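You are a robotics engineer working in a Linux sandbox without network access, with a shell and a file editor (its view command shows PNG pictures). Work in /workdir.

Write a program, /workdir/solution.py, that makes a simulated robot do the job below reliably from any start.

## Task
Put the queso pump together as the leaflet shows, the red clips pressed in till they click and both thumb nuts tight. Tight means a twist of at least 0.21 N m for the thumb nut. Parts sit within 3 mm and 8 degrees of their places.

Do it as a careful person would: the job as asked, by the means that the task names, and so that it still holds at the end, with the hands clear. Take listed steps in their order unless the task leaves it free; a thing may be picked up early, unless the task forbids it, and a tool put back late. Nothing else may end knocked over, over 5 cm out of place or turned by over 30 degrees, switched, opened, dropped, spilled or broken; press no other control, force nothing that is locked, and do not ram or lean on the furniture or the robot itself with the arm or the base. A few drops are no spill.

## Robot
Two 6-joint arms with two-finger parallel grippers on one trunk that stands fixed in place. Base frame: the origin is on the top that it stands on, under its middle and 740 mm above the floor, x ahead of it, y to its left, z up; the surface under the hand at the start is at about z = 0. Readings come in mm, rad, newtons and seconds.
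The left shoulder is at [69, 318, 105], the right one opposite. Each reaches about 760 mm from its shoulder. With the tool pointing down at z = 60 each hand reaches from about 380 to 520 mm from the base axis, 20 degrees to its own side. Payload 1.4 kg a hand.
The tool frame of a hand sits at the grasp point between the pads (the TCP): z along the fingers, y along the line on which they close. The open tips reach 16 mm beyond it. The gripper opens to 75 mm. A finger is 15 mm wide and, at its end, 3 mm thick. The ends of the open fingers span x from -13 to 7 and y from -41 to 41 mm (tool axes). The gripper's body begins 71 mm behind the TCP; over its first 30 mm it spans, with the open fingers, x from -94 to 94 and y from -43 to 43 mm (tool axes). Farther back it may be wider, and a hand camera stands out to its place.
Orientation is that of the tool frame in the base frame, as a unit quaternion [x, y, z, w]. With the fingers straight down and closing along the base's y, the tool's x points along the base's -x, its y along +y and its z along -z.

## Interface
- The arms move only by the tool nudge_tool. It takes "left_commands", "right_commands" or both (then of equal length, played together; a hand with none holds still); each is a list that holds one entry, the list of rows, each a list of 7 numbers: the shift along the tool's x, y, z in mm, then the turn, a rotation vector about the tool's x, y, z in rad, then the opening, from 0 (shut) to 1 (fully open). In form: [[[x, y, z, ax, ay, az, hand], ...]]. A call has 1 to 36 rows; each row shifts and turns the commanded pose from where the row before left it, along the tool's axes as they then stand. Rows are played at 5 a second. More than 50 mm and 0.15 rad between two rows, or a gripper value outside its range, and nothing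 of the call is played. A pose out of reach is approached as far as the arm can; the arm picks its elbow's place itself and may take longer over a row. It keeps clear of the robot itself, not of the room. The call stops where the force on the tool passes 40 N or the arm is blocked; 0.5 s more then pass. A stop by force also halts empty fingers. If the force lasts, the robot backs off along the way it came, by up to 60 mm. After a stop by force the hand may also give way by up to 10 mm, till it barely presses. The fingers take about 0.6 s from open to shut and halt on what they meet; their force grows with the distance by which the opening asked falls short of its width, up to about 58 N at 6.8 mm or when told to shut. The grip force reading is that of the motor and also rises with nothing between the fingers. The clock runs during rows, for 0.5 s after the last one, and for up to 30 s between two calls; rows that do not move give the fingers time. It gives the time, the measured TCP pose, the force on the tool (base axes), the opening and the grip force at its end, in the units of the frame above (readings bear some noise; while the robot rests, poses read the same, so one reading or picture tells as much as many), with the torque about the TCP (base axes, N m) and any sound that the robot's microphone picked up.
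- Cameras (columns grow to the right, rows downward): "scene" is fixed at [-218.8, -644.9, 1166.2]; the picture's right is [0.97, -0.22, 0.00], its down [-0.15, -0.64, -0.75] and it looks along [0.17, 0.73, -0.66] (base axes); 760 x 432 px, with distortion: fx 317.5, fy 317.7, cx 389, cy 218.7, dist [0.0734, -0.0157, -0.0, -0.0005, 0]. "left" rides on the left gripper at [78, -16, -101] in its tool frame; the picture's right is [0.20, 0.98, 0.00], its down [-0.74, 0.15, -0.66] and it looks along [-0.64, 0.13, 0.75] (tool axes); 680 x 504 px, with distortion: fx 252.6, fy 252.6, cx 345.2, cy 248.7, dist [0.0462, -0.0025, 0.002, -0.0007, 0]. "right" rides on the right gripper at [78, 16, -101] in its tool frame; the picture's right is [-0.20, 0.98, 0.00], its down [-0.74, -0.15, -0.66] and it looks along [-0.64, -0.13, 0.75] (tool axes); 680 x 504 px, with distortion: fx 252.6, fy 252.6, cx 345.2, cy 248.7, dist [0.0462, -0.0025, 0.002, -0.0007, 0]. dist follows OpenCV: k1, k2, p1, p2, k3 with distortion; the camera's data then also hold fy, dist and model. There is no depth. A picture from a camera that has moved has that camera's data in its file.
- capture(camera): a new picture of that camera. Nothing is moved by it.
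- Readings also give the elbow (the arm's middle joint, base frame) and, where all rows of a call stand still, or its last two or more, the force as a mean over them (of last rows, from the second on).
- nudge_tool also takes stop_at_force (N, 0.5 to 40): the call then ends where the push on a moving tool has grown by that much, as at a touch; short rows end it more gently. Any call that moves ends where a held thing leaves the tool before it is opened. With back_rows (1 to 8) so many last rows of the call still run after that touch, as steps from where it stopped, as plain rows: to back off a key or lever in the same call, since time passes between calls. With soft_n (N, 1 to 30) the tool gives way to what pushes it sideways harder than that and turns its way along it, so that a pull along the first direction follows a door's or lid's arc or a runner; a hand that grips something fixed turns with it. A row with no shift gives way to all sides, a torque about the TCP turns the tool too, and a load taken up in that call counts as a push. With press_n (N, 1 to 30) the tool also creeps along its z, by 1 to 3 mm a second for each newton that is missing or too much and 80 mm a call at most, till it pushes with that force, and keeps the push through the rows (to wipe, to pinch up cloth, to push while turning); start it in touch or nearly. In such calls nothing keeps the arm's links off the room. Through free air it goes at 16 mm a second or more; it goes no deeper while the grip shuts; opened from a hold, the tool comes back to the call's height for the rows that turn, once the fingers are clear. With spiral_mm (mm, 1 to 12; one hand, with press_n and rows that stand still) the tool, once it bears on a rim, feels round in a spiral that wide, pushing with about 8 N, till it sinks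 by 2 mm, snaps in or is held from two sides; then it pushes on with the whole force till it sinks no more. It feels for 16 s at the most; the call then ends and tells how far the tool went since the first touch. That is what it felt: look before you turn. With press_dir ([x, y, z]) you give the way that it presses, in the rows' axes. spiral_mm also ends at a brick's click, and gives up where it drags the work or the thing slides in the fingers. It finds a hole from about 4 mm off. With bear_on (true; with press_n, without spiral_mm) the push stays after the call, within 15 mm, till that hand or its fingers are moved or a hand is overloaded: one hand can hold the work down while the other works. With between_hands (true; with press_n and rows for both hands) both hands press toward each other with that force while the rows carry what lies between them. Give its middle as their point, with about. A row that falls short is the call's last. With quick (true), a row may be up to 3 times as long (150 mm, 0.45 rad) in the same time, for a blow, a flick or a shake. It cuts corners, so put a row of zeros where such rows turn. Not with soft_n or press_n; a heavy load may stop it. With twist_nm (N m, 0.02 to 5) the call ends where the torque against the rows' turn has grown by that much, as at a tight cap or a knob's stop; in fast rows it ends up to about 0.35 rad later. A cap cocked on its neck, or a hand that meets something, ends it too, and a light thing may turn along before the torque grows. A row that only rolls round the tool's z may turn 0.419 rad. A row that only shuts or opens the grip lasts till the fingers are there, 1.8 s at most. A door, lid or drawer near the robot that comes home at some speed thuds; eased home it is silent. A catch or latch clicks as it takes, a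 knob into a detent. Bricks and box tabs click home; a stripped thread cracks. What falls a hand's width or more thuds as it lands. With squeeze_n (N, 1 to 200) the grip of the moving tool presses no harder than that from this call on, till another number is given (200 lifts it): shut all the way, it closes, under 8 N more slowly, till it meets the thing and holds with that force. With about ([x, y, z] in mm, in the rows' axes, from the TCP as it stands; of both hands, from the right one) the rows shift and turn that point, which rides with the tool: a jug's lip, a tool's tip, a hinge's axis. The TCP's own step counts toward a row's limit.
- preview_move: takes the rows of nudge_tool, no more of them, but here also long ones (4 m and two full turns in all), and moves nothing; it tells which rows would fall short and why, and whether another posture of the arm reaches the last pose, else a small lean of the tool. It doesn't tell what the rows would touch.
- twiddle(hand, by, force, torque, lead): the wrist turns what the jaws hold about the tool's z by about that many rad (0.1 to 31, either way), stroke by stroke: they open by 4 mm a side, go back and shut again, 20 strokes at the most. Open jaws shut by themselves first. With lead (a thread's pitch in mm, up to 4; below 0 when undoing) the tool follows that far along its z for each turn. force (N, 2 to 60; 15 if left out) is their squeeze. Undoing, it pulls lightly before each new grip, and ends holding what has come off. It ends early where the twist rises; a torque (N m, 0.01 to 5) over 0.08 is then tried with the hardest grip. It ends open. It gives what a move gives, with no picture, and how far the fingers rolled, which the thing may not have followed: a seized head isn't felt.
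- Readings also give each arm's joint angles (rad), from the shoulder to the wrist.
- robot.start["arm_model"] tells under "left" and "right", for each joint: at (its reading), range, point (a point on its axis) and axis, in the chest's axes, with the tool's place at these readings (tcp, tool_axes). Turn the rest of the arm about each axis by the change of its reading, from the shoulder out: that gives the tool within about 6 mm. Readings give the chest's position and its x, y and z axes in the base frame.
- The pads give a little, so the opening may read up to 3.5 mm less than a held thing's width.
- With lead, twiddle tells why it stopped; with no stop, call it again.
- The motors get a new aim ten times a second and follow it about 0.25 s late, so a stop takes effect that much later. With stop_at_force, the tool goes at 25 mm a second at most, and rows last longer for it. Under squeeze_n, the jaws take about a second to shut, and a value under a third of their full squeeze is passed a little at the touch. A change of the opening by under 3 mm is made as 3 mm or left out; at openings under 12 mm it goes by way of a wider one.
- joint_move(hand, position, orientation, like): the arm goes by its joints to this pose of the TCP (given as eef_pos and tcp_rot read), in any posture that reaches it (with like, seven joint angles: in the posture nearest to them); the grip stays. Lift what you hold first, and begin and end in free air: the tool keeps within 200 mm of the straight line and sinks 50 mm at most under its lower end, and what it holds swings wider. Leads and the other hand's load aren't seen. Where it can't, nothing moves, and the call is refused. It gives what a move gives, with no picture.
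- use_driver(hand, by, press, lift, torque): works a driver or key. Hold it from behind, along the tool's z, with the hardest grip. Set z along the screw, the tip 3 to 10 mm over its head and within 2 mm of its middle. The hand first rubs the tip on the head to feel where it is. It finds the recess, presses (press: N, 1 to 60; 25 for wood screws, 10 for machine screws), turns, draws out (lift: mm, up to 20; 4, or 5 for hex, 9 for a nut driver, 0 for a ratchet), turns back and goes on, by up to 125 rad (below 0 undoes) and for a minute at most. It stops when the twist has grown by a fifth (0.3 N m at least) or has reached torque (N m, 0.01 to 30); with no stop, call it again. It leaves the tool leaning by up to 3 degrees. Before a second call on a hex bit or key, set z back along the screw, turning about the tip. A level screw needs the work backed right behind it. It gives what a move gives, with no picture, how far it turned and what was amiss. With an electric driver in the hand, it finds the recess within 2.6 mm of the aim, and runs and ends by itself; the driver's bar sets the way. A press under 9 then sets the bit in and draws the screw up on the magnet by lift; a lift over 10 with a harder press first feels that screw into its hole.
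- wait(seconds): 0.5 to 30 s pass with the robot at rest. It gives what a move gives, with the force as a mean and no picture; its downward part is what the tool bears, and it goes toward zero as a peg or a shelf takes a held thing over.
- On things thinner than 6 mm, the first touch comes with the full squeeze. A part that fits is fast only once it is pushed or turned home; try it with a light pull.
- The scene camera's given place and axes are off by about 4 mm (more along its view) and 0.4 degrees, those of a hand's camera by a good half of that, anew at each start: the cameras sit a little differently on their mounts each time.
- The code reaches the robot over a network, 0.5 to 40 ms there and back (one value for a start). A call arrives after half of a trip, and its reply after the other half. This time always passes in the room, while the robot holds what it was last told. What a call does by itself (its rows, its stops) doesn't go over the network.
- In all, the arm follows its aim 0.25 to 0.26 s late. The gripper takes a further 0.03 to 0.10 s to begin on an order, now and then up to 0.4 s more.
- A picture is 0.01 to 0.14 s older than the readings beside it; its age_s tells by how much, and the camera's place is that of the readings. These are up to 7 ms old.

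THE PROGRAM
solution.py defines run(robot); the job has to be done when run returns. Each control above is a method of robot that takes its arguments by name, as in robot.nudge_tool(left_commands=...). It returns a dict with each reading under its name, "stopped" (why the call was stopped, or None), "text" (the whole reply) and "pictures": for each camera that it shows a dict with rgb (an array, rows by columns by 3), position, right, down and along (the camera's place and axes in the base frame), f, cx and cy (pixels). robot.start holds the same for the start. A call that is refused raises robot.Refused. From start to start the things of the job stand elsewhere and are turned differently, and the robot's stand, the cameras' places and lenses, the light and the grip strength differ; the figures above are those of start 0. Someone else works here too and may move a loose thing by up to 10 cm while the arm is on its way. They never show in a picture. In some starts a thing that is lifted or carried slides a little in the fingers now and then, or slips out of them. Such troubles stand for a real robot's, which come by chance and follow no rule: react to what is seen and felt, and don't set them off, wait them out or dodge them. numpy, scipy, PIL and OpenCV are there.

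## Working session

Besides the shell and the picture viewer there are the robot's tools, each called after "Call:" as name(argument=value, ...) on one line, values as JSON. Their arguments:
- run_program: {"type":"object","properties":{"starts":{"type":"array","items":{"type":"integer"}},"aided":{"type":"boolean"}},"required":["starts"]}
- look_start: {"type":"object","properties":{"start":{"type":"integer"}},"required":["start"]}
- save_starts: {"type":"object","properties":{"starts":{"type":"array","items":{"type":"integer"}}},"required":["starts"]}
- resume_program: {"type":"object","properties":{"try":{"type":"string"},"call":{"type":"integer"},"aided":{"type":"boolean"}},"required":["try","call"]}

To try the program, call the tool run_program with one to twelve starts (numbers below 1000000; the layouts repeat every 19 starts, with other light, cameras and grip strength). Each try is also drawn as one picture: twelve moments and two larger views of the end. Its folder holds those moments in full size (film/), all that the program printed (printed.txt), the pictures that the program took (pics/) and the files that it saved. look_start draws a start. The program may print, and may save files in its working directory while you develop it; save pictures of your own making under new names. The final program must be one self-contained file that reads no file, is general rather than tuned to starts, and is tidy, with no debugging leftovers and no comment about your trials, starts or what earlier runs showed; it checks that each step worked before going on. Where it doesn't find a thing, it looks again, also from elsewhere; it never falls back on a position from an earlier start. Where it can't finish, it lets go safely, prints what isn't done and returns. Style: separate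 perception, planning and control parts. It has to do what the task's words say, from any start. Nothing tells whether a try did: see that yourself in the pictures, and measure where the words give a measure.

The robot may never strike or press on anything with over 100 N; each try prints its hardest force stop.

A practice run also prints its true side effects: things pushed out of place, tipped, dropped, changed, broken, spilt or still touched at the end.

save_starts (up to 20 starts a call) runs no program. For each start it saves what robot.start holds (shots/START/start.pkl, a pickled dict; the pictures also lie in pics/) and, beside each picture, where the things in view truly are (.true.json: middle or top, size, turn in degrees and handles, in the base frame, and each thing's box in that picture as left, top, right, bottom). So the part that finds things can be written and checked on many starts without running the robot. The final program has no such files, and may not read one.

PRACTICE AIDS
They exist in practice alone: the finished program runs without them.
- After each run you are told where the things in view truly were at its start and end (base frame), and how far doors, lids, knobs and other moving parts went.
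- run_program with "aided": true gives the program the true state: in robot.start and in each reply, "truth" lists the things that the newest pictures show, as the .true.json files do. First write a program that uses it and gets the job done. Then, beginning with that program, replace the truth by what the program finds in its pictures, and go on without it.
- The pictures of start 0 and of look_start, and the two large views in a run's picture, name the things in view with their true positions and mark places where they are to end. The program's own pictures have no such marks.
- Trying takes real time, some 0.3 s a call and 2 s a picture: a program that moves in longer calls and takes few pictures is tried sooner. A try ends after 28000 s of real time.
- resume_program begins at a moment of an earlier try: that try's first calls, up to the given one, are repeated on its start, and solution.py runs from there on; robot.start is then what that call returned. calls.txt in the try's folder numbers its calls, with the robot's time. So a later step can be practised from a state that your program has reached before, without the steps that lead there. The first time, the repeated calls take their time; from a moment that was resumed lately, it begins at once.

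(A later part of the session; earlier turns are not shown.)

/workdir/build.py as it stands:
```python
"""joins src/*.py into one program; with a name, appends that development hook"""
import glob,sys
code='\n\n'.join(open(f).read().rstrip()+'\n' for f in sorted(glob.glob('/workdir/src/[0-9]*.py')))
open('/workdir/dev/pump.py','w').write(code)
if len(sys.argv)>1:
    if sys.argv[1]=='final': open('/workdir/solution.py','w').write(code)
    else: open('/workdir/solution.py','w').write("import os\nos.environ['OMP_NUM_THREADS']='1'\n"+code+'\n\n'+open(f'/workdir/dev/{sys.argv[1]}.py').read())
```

```bash
cd /workdir; cp -r src src_bak_039; cp solution.py solution_039.py; python3 build.py h_job; cat dev/hook.py; cat src/85_handling.py
```

```text
"""development: logging, overlays and checkpoints around the program whose globals are G"""
import sys,os,pickle,time,traceback,io,json
import numpy as np,cv2
from rec import Rec
from mont import gam,up,flip
np.set_printoptions(precision=2,suppress=True,linewidth=200)
class Dev:
    def __init__(s,G,robot,record=False):
        s.G=G; s.robot=Rec(robot,record); s.out=sys.stdout; s.log=open('log.txt','w',buffering=1); s.n=0; s.t0=time.time(); s.notes=[]; s.job=None
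        os.makedirs('ov',exist_ok=True)
        def pr(*a):
            m=' '.join(map(str,a)); s.notes.append(f'[{s.robot.n}] '+m); s.say('!!',m)
            e=sys.exc_info()[1]
            if e is not None and not isinstance(e,(G['Setback'],G['Lost'])): s.say(traceback.format_exc()); s.notes.append('TRACEBACK')
        G['print']=pr
        s.patch()
    def say(s,*a): print(f'[{s.robot.n} {s.robot.time:.0f}s]',*a,file=s.log)
    def overlay(s,tag,pic,items,margin=25):
        im=gam(np.ascontiguousarray(pic.rgb[:,:,::-1]),.7); U=[pic.edges_of(b,T)[1] for b,T in items]; A=np.vstack(U[:1]+[np.zeros((0,2))])
        if not len(A): A=np.array([[0,0],pic.size])
        c=(A.min(0)+A.max(0))/2; h=(A.max(0)-A.min(0)).max()/2+margin; lo=np.maximum(c-h,0).astype(int); hi=(c+h).astype(int); im=im[lo[1]:hi[1],lo[0]:hi[0]]
        f=400/max(im.shape[:2]); im=up(im,f)
        for u,col in zip(U,((0,255,0),(255,0,255),(0,255,255),(255,255,0))):
            for a,b in (u-lo+.5)*f-.5: cv2.circle(im,(int(a*16),int(b*16)),11,col,-1,cv2.LINE_AA,4)
        im=flip(im); s.n+=1; cv2.putText(im,f'{s.n} {tag}',(4,14),0,.5,(0,255,255)); cv2.imwrite(f'ov/{s.n:03d}.jpg',im); return f'ov{s.n}'
    def wrap(s,name,after,owner=None):
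        fn=getattr(s.G[owner],name) if owner else s.G[name]
        def w(*a,**k):
            r=fn(*a,**k)
            try: after(r,*a,**k)
            except Exception: s.say('hook error',traceback.format_exc())
            return r
        setattr(s.G[owner],name,w) if owner else s.G.__setitem__(name,w)
    def patch(s):
        G=s.G; g=type('g',(),G); DEG=G['DEG']
        def st(a,b,p): 
            d=G['step_between'](a,b,p); return f'{d[3:].round(1)} {(d[:3]/DEG).round(1)}deg'
        s.st=st
        s.wrap('fit_edges',lambda r,*a,**k: s.__dict__.setdefault('fits',[]).append(r) or s.fits.__delitem__(slice(0,-12)))
        sup=lambda n=1:' '.join(f'{f.support:.2f}/{f.length:.0f}' for f in s.fits[-n:])
        s.sup=sup
        exec(open('/workdir/dev/watch.py').read(),dict(G,G=G,s=s,st=st,sup=sup))
    # checkpoints
    def named(s):
        G=s.G; d={k:v for k,v in G.items() if isinstance(v,(G['Kind'],G['Body']))}
        d.update({k+'.body':v.body for k,v in list(d.items()) if isinstance(v,G['Kind'])}); d['robot']=s.robot
        d.update({'class '+k:v for k,v in G.items() if isinstance(v,type) and v.__module__==G['Kind'].__module__}); return d
    def save(s,obj,tag):
        ids={id(v):k for k,v in s.named().items()}
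        class Pk(pickle.Pickler):
            def persistent_id(p,o): return ids.get(id(o))
            def reducer_override(p,o):
                if type(o).__name__=='Job' and tag!='survey': return (_new,(type(o),),dict({k:v for k,v in o.__dict__.items() if not callable(v)},pictures=[]))
                if type(o).__name__ in CL and not isinstance(o,type): return (_new,(type(o),),o.__dict__)
                return NotImplemented
        CL={k[6:] for k in s.named() if k.startswith('class ')}
        with open(f'ck_{s.robot.n:04d}_{tag}.pkl','wb') as f: Pk(f).dump(obj)
    def load(s,path):
        names=s.named()
        class Un(pickle.Unpickler):
            def persistent_load(p,k): return names[k]
        s.robot.n=int(os.path.basename(path).split('_')[1])
        o=Un(open(path,'rb')).load()
        return fix(o) if hasattr(o,'crew') else o
    def guard(s,fn):
        try: fn()
        except Exception: s.notes.append(' '.join(traceback.format_exc().split('\n')[-5:])[-300:]); s.say(traceback.format_exc())
        print(f'sim {s.robot.time:.0f}s real {time.time()-s.t0:.0f}s cpu {time.process_time():.0f}s mem {__import__("resource").getrusage(0).ru_maxrss//1024} calls {s.robot.n}; '+' | '.join(s.notes)[:700],file=s.out)
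def _new(c): return c.__new__(c)
def fix(o):
    site=o.site if hasattr(o,'site') else o
    site.__dict__.setdefault('missing',{})
    for p in site.parts:
        if 'home' not in p.__dict__: p.home=p.seat is not None and (p.kind.name!='nut' or p.__dict__.get('tight',False))
    if hasattr(o,'crew'):
        for a in o.crew.arms.values(): a.__dict__.setdefault('calls',0); a.__dict__.setdefault('calibrations',int(a in o.crew.ready)); a.model.__dict__.setdefault('handicap',0.0)
        o.handling.__dict__.setdefault('failed_picks',0); o.handling.__dict__.setdefault('stops_made',0)
    return o
# ----------------------------------------------------------------------------------------------
# Job: taking a part, putting it down, putting it in
# ----------------------------------------------------------------------------------------------

class Handling:
    """Does things with parts, and keeps the site's record of them true."""

    HOVER = 3.5
    THREADED = 15.0                  # how far a part must be on its pin for it to slide home from there
    SNUG = 4.5                       # how far the soft arm aims past the tube's seat, to lay it against the race
    HARDEST = 200
    DEAR_PUSH = 8.0

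    def __init__(self, crew):
        self.crew, self.site = crew, crew.site
        self.begin_anew()

    def begin_anew(self):
        self.tried = []              # the poses of the tool that this step has used
        self.stops_made = 0
        self.failed_picks = 0        # of the part as it now lies

    def tries_like(self, tool):
        return sum(norm(step_between(other, tool, FINGERTIP) * (90, 90, 90, 1, 1, 1)) < 45 for other in self.tried)

    def best_of(self, reaches):
        """The cheapest reach; those like earlier tries count as dearer, and so does each further stop."""
        return min(reaches, default=None,
                   key=lambda reach: reach.cost + 1.5 * self.tries_like(reach.tool)
                   + self.stops_made * (reach.seat is None))

    def choose(self, parts, sides=None):
        """The part that is easiest to take and put in, and the reach for it if there is any."""
        crew = self.crew
        owners = {reach: part for part in parts
                  for reach in crew.planner(part.kind, part).picks(part.pose, sides, crew.working)}
        reach = self.best_of(owners)
        return owners.get(reach, parts[0]), reach

    def is_cornered(self, part):
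        """Whether a part lies by the robot's body or the tube's place, and will be awkward to take at its step."""
        site = self.site
        if to_pillars(part.middle) > 150 and site.to_tube(apply(part.pose, part.kind.skin)).min() > 25:
            return False
        with site.as_at_step(part.kind):
            return site.is_roofed(part) or is_awkward(self.choose([part])[1])

    def cornered(self, kind):
        return [part for part in self.site.loose(kind) if self.is_cornered(part)]

    def inspect(self, part):
        """Looks at a part from two sides, so as to be sure how it lies."""
        facing = part.pose[:3, 0] if part.kind is CLIP else Z
        part.close_ups = self.crew.look_around(apply(part.pose, part.kind.skin[::5]), 2, part, facing=facing)
        if part.close_ups and not follow_part(part, part.close_ups, self.site, twins=True):
            self.site.lose(part, part.middle)
            fit = locate(part.kind, part.pose if part.kind.large else shift(part.middle), part.close_ups, self.site)
            if fit is None:
                raise Setback('it is not where it was')
            part.pose = fit.pose
            self.site.parts.append(part)
            del self.site.missing[part.kind]

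    def fetch(self, parts):
        """Takes one of some loose parts, or does what it needs first: a close look, a push, the other arm.

        One that lies in the housing comes first, as it may be in the way of the rest.
        """
        part, reach = self.choose([part for part in parts if self.site.in_housing(part)] or parts)
        awkward = (is_awkward(reach) or self.failed_picks > 2 or self.site.is_roofed(part)
                   or to_pillars(part.middle) < 150 and self.is_cornered(part))
        doubtful = awkward or self.failed_picks or part.kind.twins or not part.kind.rests_flat(part.pose)
        if doubtful and part.close_ups is None:
            return self.inspect(part)
        push = awkward and self.choose_push(part)
        if self.crew.spare and not reach and not (push and push.cost < self.DEAR_PUSH):
            calibrate_far(self.crew, self.crew.spare, part.middle)
        elif push:
            self.push(part, push)
        elif reach:
            self.pick(part, reach)
        else:
            part.close_ups = None
            raise Setback('no grasp reaches it, and it cannot be pushed')

    def choose_push(self, part):
        crew, kind = self.crew, part.kind
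        with self.site.as_at_step(kind):
            afterwards = crew.planner(kind, part).navigators
        options = pushes(crew.planner(kind, part), part, crew.planner(kind).navigators, afterwards)
        return min(options, key=lambda push: push.cost + 1.5 * self.tries_like(push.tools[0]), default=None)

    def push(self, part, push):
        """Pushes a part to a roomier place, where it has to be looked for anew."""
        crew, arm = self.crew, self.crew.arms[push.side]
        self.tried.append(push.tools[0])
        crew.go_above(arm, push.tools[0], 30, push.opening)
        land(arm, push.tools[0], 25)
        self.site.lose(part, part.middle + push.shift)
        self.failed_picks = 0
        postures = arm.model.solve(push.tools)
        arm.follow(postures, 0.12, rest=1)
        arm.follow(postures[-2:-1], 0.2)
        crew.rise(arm)

    def pick(self, part, reach):
        """Takes a loose part, after a last look at it from just above."""
        crew, kind = self.crew, part.kind
        arm = crew.arms[reach.side]
        pictures = [picture for picture in part.close_ups or ()
                    if picture.arm is arm.model and not kind.rests_flat(part.pose)]
        self.tried.append(reach.tool)
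        self.failed_picks += 1
        for _ in range(3):
            crew.go_above(arm, reach.tool, 45, reach.opening)
            pictures.append(arm.picture())
            if not follow_part(part, pictures, self.site):
                self.site.lose(part, part.middle)
                raise Setback('it is not where it was')
            planned, (_, reach) = self.tried.pop(), self.choose([part], [arm.side])
            self.tried.append(reach.tool if reach else planned)
            if reach is None:
                raise Setback('the grasp does not fit')
            if norm(step_between(planned, reach.tool, FINGERTIP) * (60, 60, 60, 1, 1, 1)) < 16:
                break
        else:
            crew.go_above(arm, reach.tool, 45, reach.opening)
        arm.opening, part.close_ups = reach.opening, None
        miss = land(arm, reach.tool, 25)
        if norm(miss) > 5:
            raise (Blocked if norm(miss) > 12 else Setback)(f'the fingers stop {norm(miss):.0f} mm from their place')
        arm.grip(0, kind.squeeze)
        width = arm.width
        if not -5.5 < width - reach.grasp.width < 3:
            arm.release(reach.opening)
            raise Setback(f'the fingers shut to {width:.0f} mm instead of {reach.grasp.width:.0f}')
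        self.site.parts.remove(part)
        crew.held = Held(arm, kind, first_held(reach, kind, arm.picture()), replace(reach, seat=None, lift=1.5))
        crew.rise(arm)
        if arm.lag > 14:
            self.put_down(crew.held.origin)
            raise Blocked('it catches on something')
        self.failed_picks = 0

    def check_grasp(self):
        """Looks at the part in the hand, which may have slid; gives the picture."""
        held = self.crew.held
        picture = held.arm.picture()
        grasp = follow_held(held.kind, held.grasp, picture)
        if grasp is None:
            raise Setback('it does not show between the fingers')
        held.grasp = grasp
        return picture

    def deliver(self, to_seat=True):
        """Takes the held part to its seat, or puts it down to be taken anew."""
        held = self.crew.held
        if to_seat:
            self.check_grasp()
        reach = self.best_of(self.crew.planner(held.kind).places(held.arm, held.grasp, to_seat)) or held.origin
        self.tried.append(reach.tool)
        if reach.seat is None:
            self.put_down(reach)
        else:
            self.put_in(reach)

    def let_go(self, opening):
        held = self.crew.held
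        part = Part(held.kind, held.pose)
        held.arm.release(opening)
        self.crew.held = None
        self.site.parts.append(part)
        self.crew.rise(held.arm)
        return part

    def put_down(self, reach):
        crew, held = self.crew, self.crew.held
        crew.go_above(held.arm, reach.tool, 20)
        held.grasp = follow_held(held.kind, held.grasp, held.arm.picture()) or held.grasp
        tool = shift((reach.lift - 0.5) * Z) @ reach.pose @ held.grasp.pose
        held.arm.follow(line_of(held.arm, tool, Z, (15, 10, 5, 0)), 0.1, rest=1)
        self.let_go(reach.opening).pose = reach.pose
        self.stops_made += 1

    def line_up(self, reach):
        """Brings the held part exactly over its seat; gives the run-up and the tool's pose there."""
        crew, site, held = self.crew, self.site, self.crew.held
        kind, arm = held.kind, held.arm
        up = site.housing[:3, 2]
        raised = shift((kind.entry + self.HOVER) * up)
        tool = raised @ reach.tool
        run_up = RunUp(arm, tool, up)
        crew.go(arm, run_up.start(tool))
        for _ in range(4):
            run_up.to(tool)
            picture = self.check_grasp()
            in_hand = [(kind.body, held.pose)]
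            back = register(picture, site, in_hand)
            if kind is ROLLER:
                follow_rotor([picture], site, in_hand)
            wanted = kind.nearest_alike(raised @ back @ site.seat(kind, reach.seat), held.pose)
            tool = wanted @ held.grasp.pose
            miss = step_between(wanted, held.pose, kind.lowest(wanted))
            if norm(miss[3:]) > 15 or norm(miss[:3]) > 12 * DEG:
                raise Setback('it is no longer in line with its seat')
            if norm(miss[3:5]) < 0.8 and norm(miss[:3]) * kind.body.radius < 1.0 and abs(miss[5]) < 1.5:
                break
        return run_up, tool

    def put_in(self, reach):
        """Lowers the held part onto its seat, feeling how far it goes, and lets go of it."""
        held = self.crew.held
        kind, arm = held.kind, held.arm
        run_up, tool = self.line_up(reach)
        way = kind.entry - (THREAD if kind is NUT else reach.lift)
        enough = min(way - 2.5, self.THREADED if kind.slides else way)
        arm.sounds = ''
        reached = run_up.insert(tool, self.HOVER, way, enough)
        if reached < enough:
            raise Setback(f'it sticks {way - reached:.0f} mm above its seat')
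        if kind is TUBE:
            run_up.down(shift(self.SNUG * self.site.housing[:3, 0]) @ tool, self.HOVER + way - 1.5)
        if kind is CLIP:
            arm.grip(0, self.HARDEST)
            if not press(arm, -run_up.direction, apply(held.pose, kind.body.middle), 42):
                raise Setback('it does not click')
        part = self.let_go(min(reach.opening, held.grasp.width + 7) if kind is ROLLER else reach.opening)
        self.check_seat(part, reach.seat, THREAD * (kind is NUT))

    def look_at_seat(self, part, index, height=0.0):
        """Looks from several sides at a part that has been put in; gives its fit and its miss."""
        site, kind = self.site, part.kind
        part.seat, pictures = index, []
        part.pose = kind.nearest_alike(site.seat(kind, index) @ shift(height * Z), part.pose)
        for _ in range(2):
            skin = apply(part.pose, kind.skin)
            top = skin[skin[:, 2] > part.middle[2]]
            for picture in self.crew.look_around(top[::1 + len(top) // 30], 2, part, pictures):
                register(picture, site)
                pictures.append(picture)
            if kind is ROLLER:
                follow_rotor(pictures, site)
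            fit = fit_at_seat(part, part.pose @ shift(-height * Z), pictures, site)
            miss = step_between(part.pose, fit.pose, kind.body.middle)
            seated = fit.support > 0.4 and norm(miss[3:5]) < kind.leeway and miss[5] < 3.0 and norm(miss[:2]) < 6 * DEG
            if seated:
                break
        return seated, fit, miss

    def check_seat(self, part, index, height=0.0):
        """Notes a part as put in if it sits in its seat, or at a height over it."""
        seated, fit, miss = self.look_at_seat(part, index, height)
        if seated:
            part.pose = moved(part.pose, miss * (0, 0, 1, 1, 1, 0), place_of(part.pose))
            part.home = part.kind is not NUT
        elif fit.support > 0.4:
            part.pose, part.seat = fit.pose, None
            raise Setback(f'it lies {norm(miss[3:]):.1f} mm and {norm(miss[:2]) / DEG:.0f} degrees from its seat')
        else:
            self.site.lose(part, part.middle)
            raise Setback('it does not show in its seat')

    def screw_down(self, nut):
        """Runs a nut down its stud and tightens it."""
        crew, site = self.crew, self.site
        if self.tried:
            self.check_seat(nut, nut.seat, THREAD)
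        side, opening, tools = crew.planner(NUT, nut).stroke(site.seat(NUT, nut.seat), crew.working)
        arm, planned = crew.arms[side], site.housing
        self.tried.append(tools[0])
        crew.go_above(arm, tools[0], 30, opening)
        change = register(arm.picture(), site) @ site.housing @ inverse(planned)
        if norm(step_between(np.eye(4), change, nut.middle)[3:]) > 8:
            raise Setback('its stud is not where it was')
        land(arm, change @ tools[0], 22)
        tight = Screwing(arm, change @ tools, opening, site.seat(NUT, nut.seat)).screw(THREAD / PITCH + 3)
        crew.rise(arm)
        if not tight:
            raise Setback('it does not get tight')
        if not self.look_at_seat(nut, nut.seat)[0]:
            raise Setback('it is tight, but does not show on the cover')
        nut.home = True
```

Call:
run_program(starts=[298])

```text
start 298: the program ran to its end; ended at 1496 s after 742 calls; force stops 0; side effects: none; picture: runs/040_start298/film.png
truly, at the start (base frame, mm): pump housing middle [325.0, 350.0, 70.0], turned -90.0 degrees; bronze bush middle [279.0, 666.0, 17.0], turned -89.0 degrees; black rotor middle [311.0, 500.0, 29.0], turned -90.0 degrees; white roller middle [422.0, 479.0, 22.0], turned -162.0 degrees; white roller middle [183.0, 539.0, 22.0], turned -100.0 degrees; white roller middle [129.0, 101.0, 10.0], turned -11.0 degrees; white roller middle [357.0, -3.0, 9.0], turned -2.0 degrees; blue retainer middle [181.0, 486.0, 22.0], turned -162.0 degrees; pump tube middle [423.0, 603.0, 19.0], turned -3.0 degrees; clear cover middle [411.0, 135.0, 35.0], turned -90.0 degrees; red tube clip middle [156.0, 346.0, 14.0], turned 131.0 degrees; red tube clip middle [467.0, 271.0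, 18.0], turned -2.0 degrees; thumb nut middle [223.0, 184.0, 21.0], turned 3.0 degrees; thumb nut middle [446.0, 344.0, 21.0], turned 89.0 degrees; loose red shirt middle [272.0, -147.0, 44.0], its own corners (two of the hem, then the upper outer ends) [[177.0, -157.0, 5.0], [282.0, -128.0, 2.0], [192.0, -277.0, 12.0], [202.0, -88.0, 1.0]], the middle of its top edge [383.0, -180.0, 5.0], 12% lying open; brown prep board middle [436.0, 350.0, 6.0], turned -90.0 degrees
truly, at the end (base frame, mm): pump housing middle [325.0, 350.0, 70.0], turned -90.0 degrees; black rotor middle [335.0, 350.0, 78.0], turned -89.0 degrees; white roller middle [320.0, 365.0, 77.0], turned 162.0 degrees; blue retainer middle [336.0, 350.0, 97.0], turned -178.0 degrees; pump tube middle [302.0, 350.0, 77.0], turned -90.0 degrees; clear cover middle [336.0, 349.0, 110.0], turned -90.0 degrees; red tube clip middle [258.0, 311.0, 87.0], turned 90.0 degrees; red tube clip middle [258.0, 390.0, 87.0], turned 90.0 degrees; thumb nut middle [336.0, 278.0, 124.0], turned 12.0 degrees; thumb nut middle [336.0, 422.0, 124.0], turned 57.0 degrees; loose red shirt middle [272.0, -147.0, 43.0], its own corners (two of the hem, then the upper outer ends) [[177.0, -157.0, 5.0], [282.0, -128.0, 2.0], [192.0, -277.0, 12.0], [202.0, -88.0, 1.0]], the middle of its top edge [383.0, -180.0, 5.0], 12% lying open
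sim 1496s real 2537s cpu 175s mem 549 calls 742; [288] clip: the left arm was stopped: fell short | push clip [146. 349.  13.] by [-29. 106.   0.] c2.7 lean 10 z[16. 16.  4.] | push nut [436. 349.  21.] by [  1. -80.   0.] c1.0 lean 10 z[16. 16. 16.] | [742] done: the pump is together and both nuts are tight
```

```bash
cd /workdir; python3 build.py final; ls runs/039_start298/pics | tail -100 | tr '\n' ' '; echo; sed -n 590,775p runs/039_start298/calls.txt | grep -v "nudge_tool$\|capture$" | cut -c1-150; grep -n "push nut" -A60 runs/040_start298/log.txt | grep -v "outright\|  run " | cut -c1-200 | head -90
```

```text
717_left.json 717_left.png 719_left.json 719_left.png 721_left.json 721_left.png 723_left.json 723_left.png 725_left.json 725_left.png 727_left.json 727_left.png 730_left.json 730_left.png 732_left.json 732_left.png 734_left.json 734_left.png 736_left.json 736_left.png 739_left.json 739_left.png 741_left.json 741_left.png 747_right.json 747_right.png 749_right.json 749_right.png 751_right.json 751_right.png 753_right.json 753_right.png 755_right.json 755_right.png 757_right.json 757_right.png 760_right.json 760_right.png 762_right.json 762_right.png 764_right.json 764_right.png 766_right.json 766_right.png 768_right.json 768_right.png 770_right.json 770_right.png 776_left.json 776_left.png 778_left.json 778_left.png 780_left.json 780_left.png 782_left.json 782_left.png 784_left.json 784_left.png 786_left.json 786_left.png 788_left.json 788_left.png 790_left.json 790_left.png 792_left.json 792_left.png 794_left.json 794_left.png 796_left.json 796_left.png 798_left.json 798_left.png 802_left.json 802_left.png 804_left.json 804_left.png 806_left.json 806_left.png 808_left.json 808_left.png 810_left.json 810_left.png 812_left.json 812_left.png 814_left.json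 814_left.png 816_left.json 816_left.png 818_left.json 818_left.png 820_left.json 820_left.png 822_left.json 822_left.png 824_left.json 824_left.png 826_left.json 826_left.png 830_left.json 830_left.png 
593 1130.9 s joint_move
612 1179.9 s joint_move
633 1224.3 s joint_move
660 1296.5 s joint_move
686 1366.7 s joint_move
689 1372.2 s joint_move
715 1409.9 s joint_move
742 1509.6 s joint_move
769 1587.1 s joint_move
423:[627 1219s] PUSHED push nut [436. 349.  21.] by [  1. -80.   0.] c1.0 lean 10 z[16. 16. 16.]
425-[637 1234s]   housing 0.90/512 [0.3 0.3 0. ] [ 0.1 -0.1  0. ]deg
426-[637 1234s]   housing 0.90/306 [ 0.2 -0.4  0. ] [0.  0.  0.2]deg
427-[637 1234s]   housing 0.87/435 [ 0.2 -0.6 -0.1] [-0.5 -0.   0.1]deg
428-[637 1234s]   housing 0.89/347 [-0.  -0.1  0.8] [ 0.3 -0.2  0.3]deg
429-[637 1234s] on housing nut None ['ov145', 'ov146']
430-[643 1254s] hunt nut True [438. 264.  21.]
431-[643 1254s] choose nut left cost 1.2 seat 0 w 30/42 at [435. 264.  34.] lean 10
432-[647 1259s]  follow_part nut True 0.96/477 0.96/210 [439.  263.5  21. ] tilt 0 ov147
433-[647 1259s] inspected nut ['ov148', 'ov149']
434-[647 1259s] choose nut left cost 0.9 seat 0 w 30/44 at [439. 263.  35.] lean 10
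435-[649 1262s]  follow_part nut True 0.92/246 0.92/249 [438.2 264.   20.8] tilt 0 ov150
436-[649 1262s] choose nut left cost 0.6 seat 0 w 30/44 at [438. 263.  35.] lean 10
437-[651 1266s]  land miss [-0.2 -0.3  0.6]
438-[653 1268s]  first_held 0.81/246 [ 0.   0.1 -0.6] [0.7 0.2 0.1]deg w 28.8 ov151
439-[655 1270s]  follow_held 0.83/249 0.83/249 [-0.1  0.   0.1] [-0.1 -0.1 -0. ]deg w 28.8 ov152
440-[655 1270s] places 18 left cost 0.3 seat 0 w 30/44 at [324. 425. 137.] lean 10
443-[660 1277s]  follow_held 0.87/245 0.87/249 [-0.  0.  0.] [-0.1 -0.  -0. ]deg w 28.8 ov153
444-[660 1277s]   housing 0.81/1433 [0. 0. 0.] [ 0. -0. -0.]deg
446-[663 1286s]   wiggle (3,) [324.5 424.7 143.5] F [ 0.5 -0.2  1.7]
448-[670 1296s]   housing 0.80/1991 [0. 0. 0.] [ 0. -0. -0.]deg
449-[670 1296s]   housing 0.89/542 [ 0.  -0.  -0.4] [-0.2  0.  -0. ]deg
450-[670 1296s]  at seat nut 0.87 [0.4 0.4 0.9] [ 0.4 -0.2 -1.4]deg ['ov154', 'ov155']
451-[670 1296s] DONE nut
452-[672 1303s]   housing 0.75/1838 [0. 0. 0.] [ 0. -0. -0.]deg
453-[674 1306s]  land miss [-0.3  1.4 -1.1]
454-[676 1313s]   twist 0.08 span 170
456-[681 1327s]   twist 0.06 span 170
457-[685 1340s]   twist 0.06 span 170
458-[689 1353s]   twist 0.08 span 170
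459-[693 1366s]   twist 0.05 span 170
461-[698 1380s]   twist 0.06 span 170
462-[702 1393s]   twist 0.07 span 170
463-[706 1406s]   twist 0.05 span 170
464-[710 1419s]   twist 0.02 span 170
466-[715 1433s]   twist 0.08 span 170
467-[719 1446s]   twist 0.07 span 170
468-[723 1459s]   twist 0.06 span 170
469-[727 1472s]   twist 0.46 span 170
471-[734 1483s]   twist 0.55 span 170
472-[736 1485s]   tighten True
473-[741 1493s]   housing 0.79/1926 [0. 0. 0.] [ 0. -0. -0.]deg
474-[741 1493s]   housing 0.74/1333 [0. 0. 0.] [ 0. -0. -0.]deg
475-[741 1493s]  at seat nut 0.83 [0.4 0.9 1. ] [-0.2 -1.  -0.8]deg ['ov156', 'ov157']
476-[741 1493s] DONE nut
477-[742 1496s] !! done: the pump is together and both nuts are tight
```

```bash
cd /workdir; cat src/46_parts.py
```

```text
# ----------------------------------------------------------------------------------------------
# Perception: loose parts
# ----------------------------------------------------------------------------------------------

def has_colour(name, colours):
    """Which cells of a laid-out picture have a colour; white and black go by the surroundings."""
    red, green, blue = np.moveaxis(colours, -1, 0)
    if name == 'red':
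        return (red > 1.76 * green) & (red > 1.62 * blue)
    if name == 'blue':
        return (blue > 1.46 * red) & (blue > 1.19 * green)
    if name == 'golden':
        return (green > 1.55 * blue) & (red > 0.93 * green) & (red < 1.67 * green)
    if name == 'white':
        surroundings = cv2.morphologyEx(green, cv2.MORPH_OPEN, np.ones((17, 17)))
        return (green > 1.25 * surroundings) & (red < 1.14 * blue) & (blue < 1.35 * red)
    surroundings = cv2.morphologyEx(green, cv2.MORPH_CLOSE, np.ones((37, 37)))
    black = (green < 0.66 * surroundings) & (red < 1.2 * blue) & (blue < 1.4 * red)
    return black if name == 'black' else black | has_colour('golden', colours)


class Mosaic:
    """Pictures of an area, laid out as seen from above."""

    def __init__(self, pictures, site, area, cell=2.0):
        self.grid, self.views = Grid(*area, cell), []
        self.floor = BOARD_TOP * np.clip(1 + site.inside_board(self.grid.places) / 18, 0, 1)
        coarse = Grid(*area, 6.0)
        points = np.dstack([coarse.places, site.surface(coarse.places) + 12])
        for picture in pictures:
            shown = coarse.lay_out(picture, points[..., 2], site.furniture)[1]
            weight = shown * np.minimum(1, 250 / norm(points - picture.eye, axis=2)) ** 2
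            self.views.append((picture, cv2.resize(weight.astype('f4'), self.floor.shape[::-1])))

    def share(self, colour, heights, doubt=0.15):
        """For each cell, the share of the views in which it has a colour; near views count more."""
        points = np.dstack([self.grid.places, np.broadcast_to(heights, self.floor.shape)])
        votes, views = 0.0, doubt
        for picture, weight in self.views:
            pixels = picture.pixels(points[::3, ::3])
            pixels = cv2.warpAffine(pixels, np.eye(2, 3) * 3, weight.shape[::-1], borderMode=cv2.BORDER_REPLICATE)
            votes, views = votes + weight * has_colour(colour, picture.colours(pixels)), views + weight
        return (votes / views).astype('f4')


def find_cloth(pictures, site):
    """Layers of the large red heap: they reach as far as the views leave room for it."""
    centre = place_of(site.board)[:2]
    mosaic = Mosaic(pictures, site, (centre - (400, 800), centre + (200, 620)), 6.0)
    heaps, below = [], 1
    for height in range(10, 150, 25):
        red = cv2.morphologyEx((mosaic.share('red', height, 0.005) > 0.45).astype('u1'),
                               cv2.MORPH_CLOSE, np.ones((5, 5)))
        below = cv2.morphologyEx(red & below, cv2.MORPH_OPEN, np.ones((5, 5) if heaps else (11, 11)))
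        for outline in cv2.findContours(below, cv2.RETR_EXTERNAL, cv2.CHAIN_APPROX_SIMPLE)[0]:
            heaps.append((mosaic.grid.places[outline[:, 0, 1], outline[:, 0, 0]], height + 12))
        below = cv2.erode(below, np.ones((3, 3)))
    return heaps


def search_parts(kind, count, mosaic, site):
    """Looks for up to so many more parts of a kind, and enters them in the site."""
    grid, pictures = mosaic.grid, [picture for picture, _ in mosaic.views]
    colour, marks, height = kind.mark
    share = mosaic.share(colour, (BOARD_TOP if kind.large else mosaic.floor) + height)
    taken = [apply(part.pose, solid) for part in site.parts for solid in part.kind.body.solids]
    taken += [apply(site.leaflet @ shift(-18 * X), LEAFLET.corners)]
    taken += [ring(62, around(12), pillar) for pillar in PILLARS]
    for corners in taken + [outline for outline, _ in site.heaps if colour == 'red']:
        grid.clear(share, corners[:, :2])
    inner = grid.stamp(marks, norm(np.vstack(marks), axis=1).max() + 16)
    outer = cv2.dilate(inner, np.ones((13, 13))) - cv2.dilate(inner, np.ones((5, 5)))
    pattern = inner / inner.sum() - outer / outer.sum()
    fits = []
    for _ in range(count + 7):
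        score, spot = grid.best_match(share, pattern, around(90) if kind.large else [0])
        if score < 0.12 or sum(fit.support > 0.6 for fit in fits) == count:
            break
        fit = locate(kind, spot, pictures, site)
        known = [part.middle for part in site.parts] + [apply(other.pose, kind.body.middle) for other in fits]
        if fit and all(norm(middle - apply(fit.pose, kind.body.middle)) > 12 for middle in known):
            fits.append(fit)
            grid.clear(share, apply(fit.pose, kind.body.corners)[:, :2])
        for mark in marks:
            grid.clear(share, apply(spot, lifted(mark, 0))[:, :2])
    site.parts += [Part(kind, fit.pose) for fit in sorted(fits, key=lambda fit: -fit.support)[:count]]


class Patches:
    """For the room over the housing and about it, how well some pictures agree on a patch of a part's colour."""

    def __init__(self, kind, pictures, site):
        centre, screens, colour, layers = place_of(site.housing), site.bodies(), kind.mark[0], []
        reach, low, high, doubt = (230, 7, STUD_TOP + 50, 3.0) if kind.large else (130, FLOOR + 9, STUD_TOP + 9, 0.5)
        grid, heights = Grid(centre[:2] - reach, centre[:2] + reach, reach / 65), centre[2] + np.arange(low, high, 8)
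        inner = grid.stamp(disc(10), 18)
        for height in heights:
            votes, views = 0.0, doubt
            for picture in pictures:
                colours, shown = grid.lay_out(picture, height, screens)
                light = np.log(colours[..., 1])
                values = light if colour == 'white' else -light if 'black' in colour else has_colour(colour, colours)
                votes += shown * cv2.filter2D(values.astype('f4'), -1, inner / inner.sum() - 1 / inner.size)
                views += shown
            layers.append(votes / views)
        self.scores, self.cell = np.dstack(layers), np.array([grid.cell, grid.cell, 8])
        self.points = np.r_[grid.low, heights[0]] + np.moveaxis(np.indices(self.scores.shape), 0, -1) * self.cell
        for part in site.parts:
            self.scores[norm(self.points - part.middle, axis=-1) < 16] = 0

    def at(self, points):
        return map_coordinates(self.scores, ((points - self.points[0, 0, 0]) / self.cell).T, order=1).T

    def peaks(self, count, apart, wanted):
        scores = self.scores * wanted
        for _ in range(count):
            yield (spot := self.points.reshape(-1, 3)[scores.argmax()])
            scores[norm((self.points - spot) * (1, 1, 0.6), axis=-1) < apart] = 0


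def search_on_housing(kind, pictures, site):
    """The fit of a small part that has fallen onto the housing or into it; None if there is none."""
    body, screens, patches = kind.body, site.bodies(), Patches(kind, pictures, site)
    turns = np.vstack([kind.lying(20 * DEG), kind.tumbled(25 * DEG)]) @ shift(-body.middle)
    over_it = (np.abs(apply(inverse(site.housing), patches.points)[..., :2] + (12, 0)) < 88).all(-1)
    for spot in patches.peaks(6, 16, over_it):
        if views := best_views(spot, body.radius, pictures, screens):
            fit = best_fit(body, shift(spot) @ turns, views, (9, 9, 9), screens, Fit(shift(spot)))
            is_new = all(norm(part.middle - apply(fit.pose, body.middle)) > 12 for part in site.parts)
            if fit.support > 0.65 and fit.length > 250 and is_new:
                return truest_twin(kind, fit, views, screens)
    return None


def marked_poses(kind, pictures, site):
    """Poses of a large part, near the housing and leaning in any way, in which its mark covers its colour."""
    (_, marks, height), patches = kind.mark, Patches(kind, pictures, site)
    spine = lifted(np.vstack([0.7 * mark + 0.3 * mark.mean(0) for mark in marks]), height)[::len(marks) // 3 + 1]
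    anchor = np.r_[marks[len(marks) // 2].mean(0), height]
    turns = np.vstack([kind.lying(8 * DEG), kind.tumbled(8 * DEG)]) @ shift(-anchor)
    lowest = apply(turns, kind.body.corners)[..., 2].min(1)
    near_it = norm((patches.points - place_of(site.housing))[..., :2], axis=-1) < 270 - kind.body.radius
    poses, scores = [], []
    for spot in patches.peaks(50, 10, near_it):
        poses.append(shift(spot) @ turns[spot[2] + lowest > -6])
        scores.append(patches.at(apply(poses[-1], spine)).mean(1))
    return np.vstack(poses)[np.argsort(-np.concatenate(scores))[:10000]]


def search_across_housing(kind, pictures, site):
    """The fit of a large part that has fallen across the housing or leans on it; None if there is none."""
    body, screens, left = kind.body, site.bodies(), marked_poses(kind, pictures, site)
    nods = turn(np.stack(np.meshgrid(*3 * [np.arange(-6, 7, 3) * DEG]), -1).reshape(-1, 3))
    for _ in range(5):
        if len(left):
            middle = apply(left[0], body.middle)
            there = norm(apply(left, body.middle) - middle, axis=1) < 40
            poses, fit, left = left[there][:400], Fit(left[0]), left[~there]
            views = best_views(middle, body.radius, pictures, screens)
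            for _ in range(3 if views else 0):
                fit = best_fit(body, poses, views, (9, 9, 9), screens, fit)
                poses = fit.pose @ shift(body.middle) @ nods @ shift(-body.middle)
            if fit.support > 0.62 and fit.length > 1000:
                return right_way_round(kind, fit, pictures, screens)
    return None


def best_views(middle, radius, pictures, screens, count=4):
    """The nearest pictures that show most of a ball, from directions that differ."""
    probes = middle + 0.6 * radius * np.vstack([np.eye(3), -np.eye(3)[:2], np.zeros(3)])
    toward = np.array([picture.eye for picture in pictures]) - middle
    worth = np.array([picture.shows(probes, screens).mean() ** 3 for picture in pictures]) / norm(toward, axis=1)
    worth[worth < max(0.3 * worth.max(), 4e-4)] = 0
    chosen = []
    while len(chosen) < count and worth.any():
        best = worth.argmax()
        chosen.append(pictures[best])
        worth *= np.clip(norm(unit(toward) - unit(toward[best]), axis=1) / 0.5, 0, 1)
    return chosen


def likeliest(body, poses, pictures, reach, screens=(), count=4):
    """Those of some poses whose edges match best, each shifted by up to reach (x, y, z) to do so."""
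    offsets = np.stack(np.meshgrid(*(np.linspace(-r, r, 2 * round(r / 1.5) + 1) for r in reach)), -1).reshape(-1, 3)
    middles = apply(poses, body.middle)
    totals = np.zeros((len(poses), len(offsets)))
    for picture in pictures:
        moves = np.round(picture.pixels(middles.mean(0) + offsets) - picture.pixels(middles.mean(0))).astype(int)
        search = EdgeSearch(picture, np.vstack(picture.pixels(apply(poses, body.corners))), np.abs(moves).max() + 1)
        for total, pose in zip(totals, poses):
            _, pixels, normals, lengths = picture.edges_of(body, pose, screens)
            scores = cv2.dilate(search.scores(pixels, normals, lengths), np.ones((2, 2))) - 0.3 * lengths.sum()
            total += scores[moves[:, 1] + search.reach, moves[:, 0] + search.reach]
    return [shift(offsets[totals[best].argmax()]) @ poses[best] for best in np.argsort(-totals.max(1))[:count]]


def at_rest(kind, fit, pictures, screens, site):
    """A fit made again on the condition that the part rests flat; None if it doesn't."""
    ups = [fit.pose[:3, :3] @ kind.symmetries[:, :3, :3] @ rest[2, :3] for rest in kind.rests]
    up = max(np.vstack(ups), key=lambda direction: direction[2])
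    middle = apply(fit.pose, kind.body.middle)
    if not kind.alike and abs(fit.pose[2, 2]) < 0.5:
        up = unit(Z - fit.pose[:3, 2] * fit.pose[2, 2])
    flat = site.settled(kind, moved(fit.pose, np.r_[turn_of(turn_between(up, Z)), 0, 0, 0], middle))
    if up[2] < np.cos(14 * DEG) or norm(apply(flat, kind.body.middle) - middle) > 8:
        return None
    resting = fit_edges(kind.body, flat, pictures, (0.003, 0.003, 0.2, 8, 8, 0.5), (4, 3, 2, 2), screens)
    return resting if resting.support > fit.support - 0.06 else None


def above_ground(kind, fit, pictures, screens, site):
    """A fit made again, nearer to the camera, if it has the part sticking in the ground."""
    depth = site.depth(kind, fit.pose)
    if depth < 1:
        return fit
    toward = unit(np.mean([picture.eye for picture in pictures], 0) - place_of(fit.pose))
    return fit_edges(kind.body, shift(depth * toward / toward[2]) @ fit.pose, pictures,
                     (0.06, 0.06, 0.1, 3, 3, 0.4), (4, 3, 2, 2), screens)


def truest_twin(kind, fit, pictures, screens):
    """Of a fit and those of the turns that look much like it, the one that is borne out best."""
    about = shift(kind.body.middle)
    fits = [fit_edges(kind.body, fit.pose @ about @ twin @ inverse(about), pictures,
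                      (0.1, 0.1, 0.1, 3, 3, 3), (4, 3, 2, 2), screens)
            for twin in kind.twins]
    return max([fit] + fits, key=lambda other: other.merit)


def locate(kind, spot, pictures, site):
    """The fit of a part that lies about a spot, however it is turned; None if there is none."""
    body = kind.body
    middle = apply(spot, body.middle * kind.large) * (1, 1, 0)
    middle[2] = site.surface(middle) + body.middle[2]
    screens = site.screens(middle)
    views = best_views(middle, body.radius, pictures, screens)
    if not views:
        return None
    if kind.large:
        flat = turn(Z, yaw_of(spot) + np.array([-3, 0, 3, 177, 180, 183]) * DEG)
        leaning = np.vstack([turn(axis, 6 * DEG) @ flat[1::3] for axis in lifted(ring(1, around(6)), 0)])
    else:
        flat, leaning = kind.lying(12 * DEG), kind.tumbled(20 * DEG)
    best = Fit(spot)
    for turns, reach in ((flat, (9, 9, 3)), (leaning, (9, 9, 6))):
        best = best_fit(body, site.settled(kind, kind.laid(turns, middle, 0)), views, reach, screens, best)
        if best.support > 0.6 and abs(site.inside_board(middle)) > body.radius + 8:
            break
    else:
        nudged = [moved(best.pose, np.r_[axis, 0, 0, 0], apply(best.pose, body.middle))
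                  for axis in np.vstack([np.eye(3), -np.eye(3)]) * 2.5 / body.radius]
        best = best_fit(body, np.array(nudged), views, (3, 3, 3), screens, best)
    best = truest_twin(kind, best, views, screens)
    resting = at_rest(kind, best, views, screens, site)
    propped = abs(site.inside_board(middle)) < body.radius + 8
    if best.support < (kind.plain if resting or propped or kind.large else 0.72):
        return None
    return right_way_round(kind, resting or above_ground(kind, best, views, screens, site), pictures, screens)


def best_fit(body, poses, views, reach, screens, rival):
    fits = [fit_edges(body, pose, views, (0.25, 0.25, 0.25, 5, 5, 5), (4, 3, 3, 2, 2), screens)
            for pose in likeliest(body, poses, views[:3], reach, screens)]
    return max(fits + [rival], key=lambda fit: fit.merit)


def right_way_round(kind, fit, pictures, screens):
    """The same fit, but turned by a half if it is the cover's and the skirt lies the other way."""
    if kind is COVER:
        fit.pose = max(fit.pose, fit.pose @ turn(Z, np.pi), key=lambda pose: skirt_shine(pose, pictures, screens))
    return fit


def skirt_shine(pose, pictures, screens):
    """How clearly a line shows on the cover's plate where its skirt would lie behind it."""
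    def skirt(radius):
        half = np.vstack([ring(radius, np.linspace(25, 60, 20) * DEG),
                          np.c_[np.linspace(-50, -25, 20), np.full(20, radius)]])
        return apply(pose, lifted(np.vstack([half, half * (1, -1)]), 24))
    lines = np.array([skirt(radius) for radius in (47, 51, 53, 57)])
    shine = 0.0
    for picture in best_views(apply(pose, 24 * Z), 60, pictures, screens, 6):
        inner, first, second, outer = np.log(picture.sample(picture.pixels(lines))[..., 2] + 5)
        shine += np.clip(first + second - inner - outer, -0.05, 0.05)[picture.shows(lines[1], screens)].sum() ** 2
    return shine
```

```bash
cd /workdir; cmp solution.py solution_039.py && echo same; ls runs/039_start298/pics/*.png | xargs -n1 basename | tr '\n' ' ' | cut -c1500-; echo; cat > dev/m39.py <<'E'
import sys,cv2,numpy as np,glob,json
run=sys.argv[1]; lo,hi=int(sys.argv[2]),int(sys.argv[3])
fs=[f for f in sorted(glob.glob(f'/workdir/runs/{run}/pics/*.png')) if lo<=int(f.split('/')[-1][:3])<=hi]
ims=[]
for f in fs:
    im=cv2.resize(cv2.imread(f),(340,252),interpolation=cv2.INTER_AREA); im=(255*(im/255.)**.75).astype('u1')
    cv2.putText(im,f.split('/')[-1][:-4],(4,14),0,.5,(0,255,255)); ims.append(im)
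while len(ims)%5: ims.append(np.zeros_like(ims[0]))
cv2.imwrite('/workdir/v.png',np.vstack([np.hstack(ims[i:i+5]) for i in range(0,len(ims),5)]))
print(len(fs))
E
python3 dev/m39.py 039_start298 668 741
```

```text
same
3_left.png 459_left.png 461_left.png 463_left.png 465_left.png 467_left.png 471_left.png 473_left.png 475_left.png 482_left.png 485_left.png 488_left.png 492_left.png 494_left.png 496_left.png 503_left.png 505_left.png 507_left.png 511_left.png 513_left.png 517_left.png 534_left.png 536_left.png 538_left.png 544_left.png 546_left.png 550_left.png 553_left.png 563_left.png 565_left.png 567_left.png 570_left.png 572_left.png 576_left.png 578_left.png 582_left.png 585_left.png 593_left.png 596_left.png 598_left.png 668_left.png 670_left.png 672_left.png 674_left.png 689_left.png 691_left.png 693_left.png 695_left.png 697_left.png 699_left.png 702_left.png 704_left.png 706_left.png 708_left.png 711_left.png 713_left.png 717_left.png 719_left.png 721_left.png 723_left.png 725_left.png 727_left.png 730_left.png 732_left.png 734_left.png 736_left.png 739_left.png 741_left.png 747_right.png 749_right.png 751_right.png 753_right.png 755_right.png 757_right.png 760_right.png 762_right.png 764_right.png 766_right.png 768_right.png 770_right.png 776_left.png 778_left.png 780_left.png 782_left.png 784_left.png 786_left.png 788_left.png 790_left.png 792_left.png 794_left.png 796_left.png 798_left.png 802_left.png 804_left.png 806_left.png 808_left.png 810_left.png 812_left.png 814_left.png 816_left.png 818_left.png 820_left.png 822_left.png 824_left.png 826_left.png 830_left.png 

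28
```

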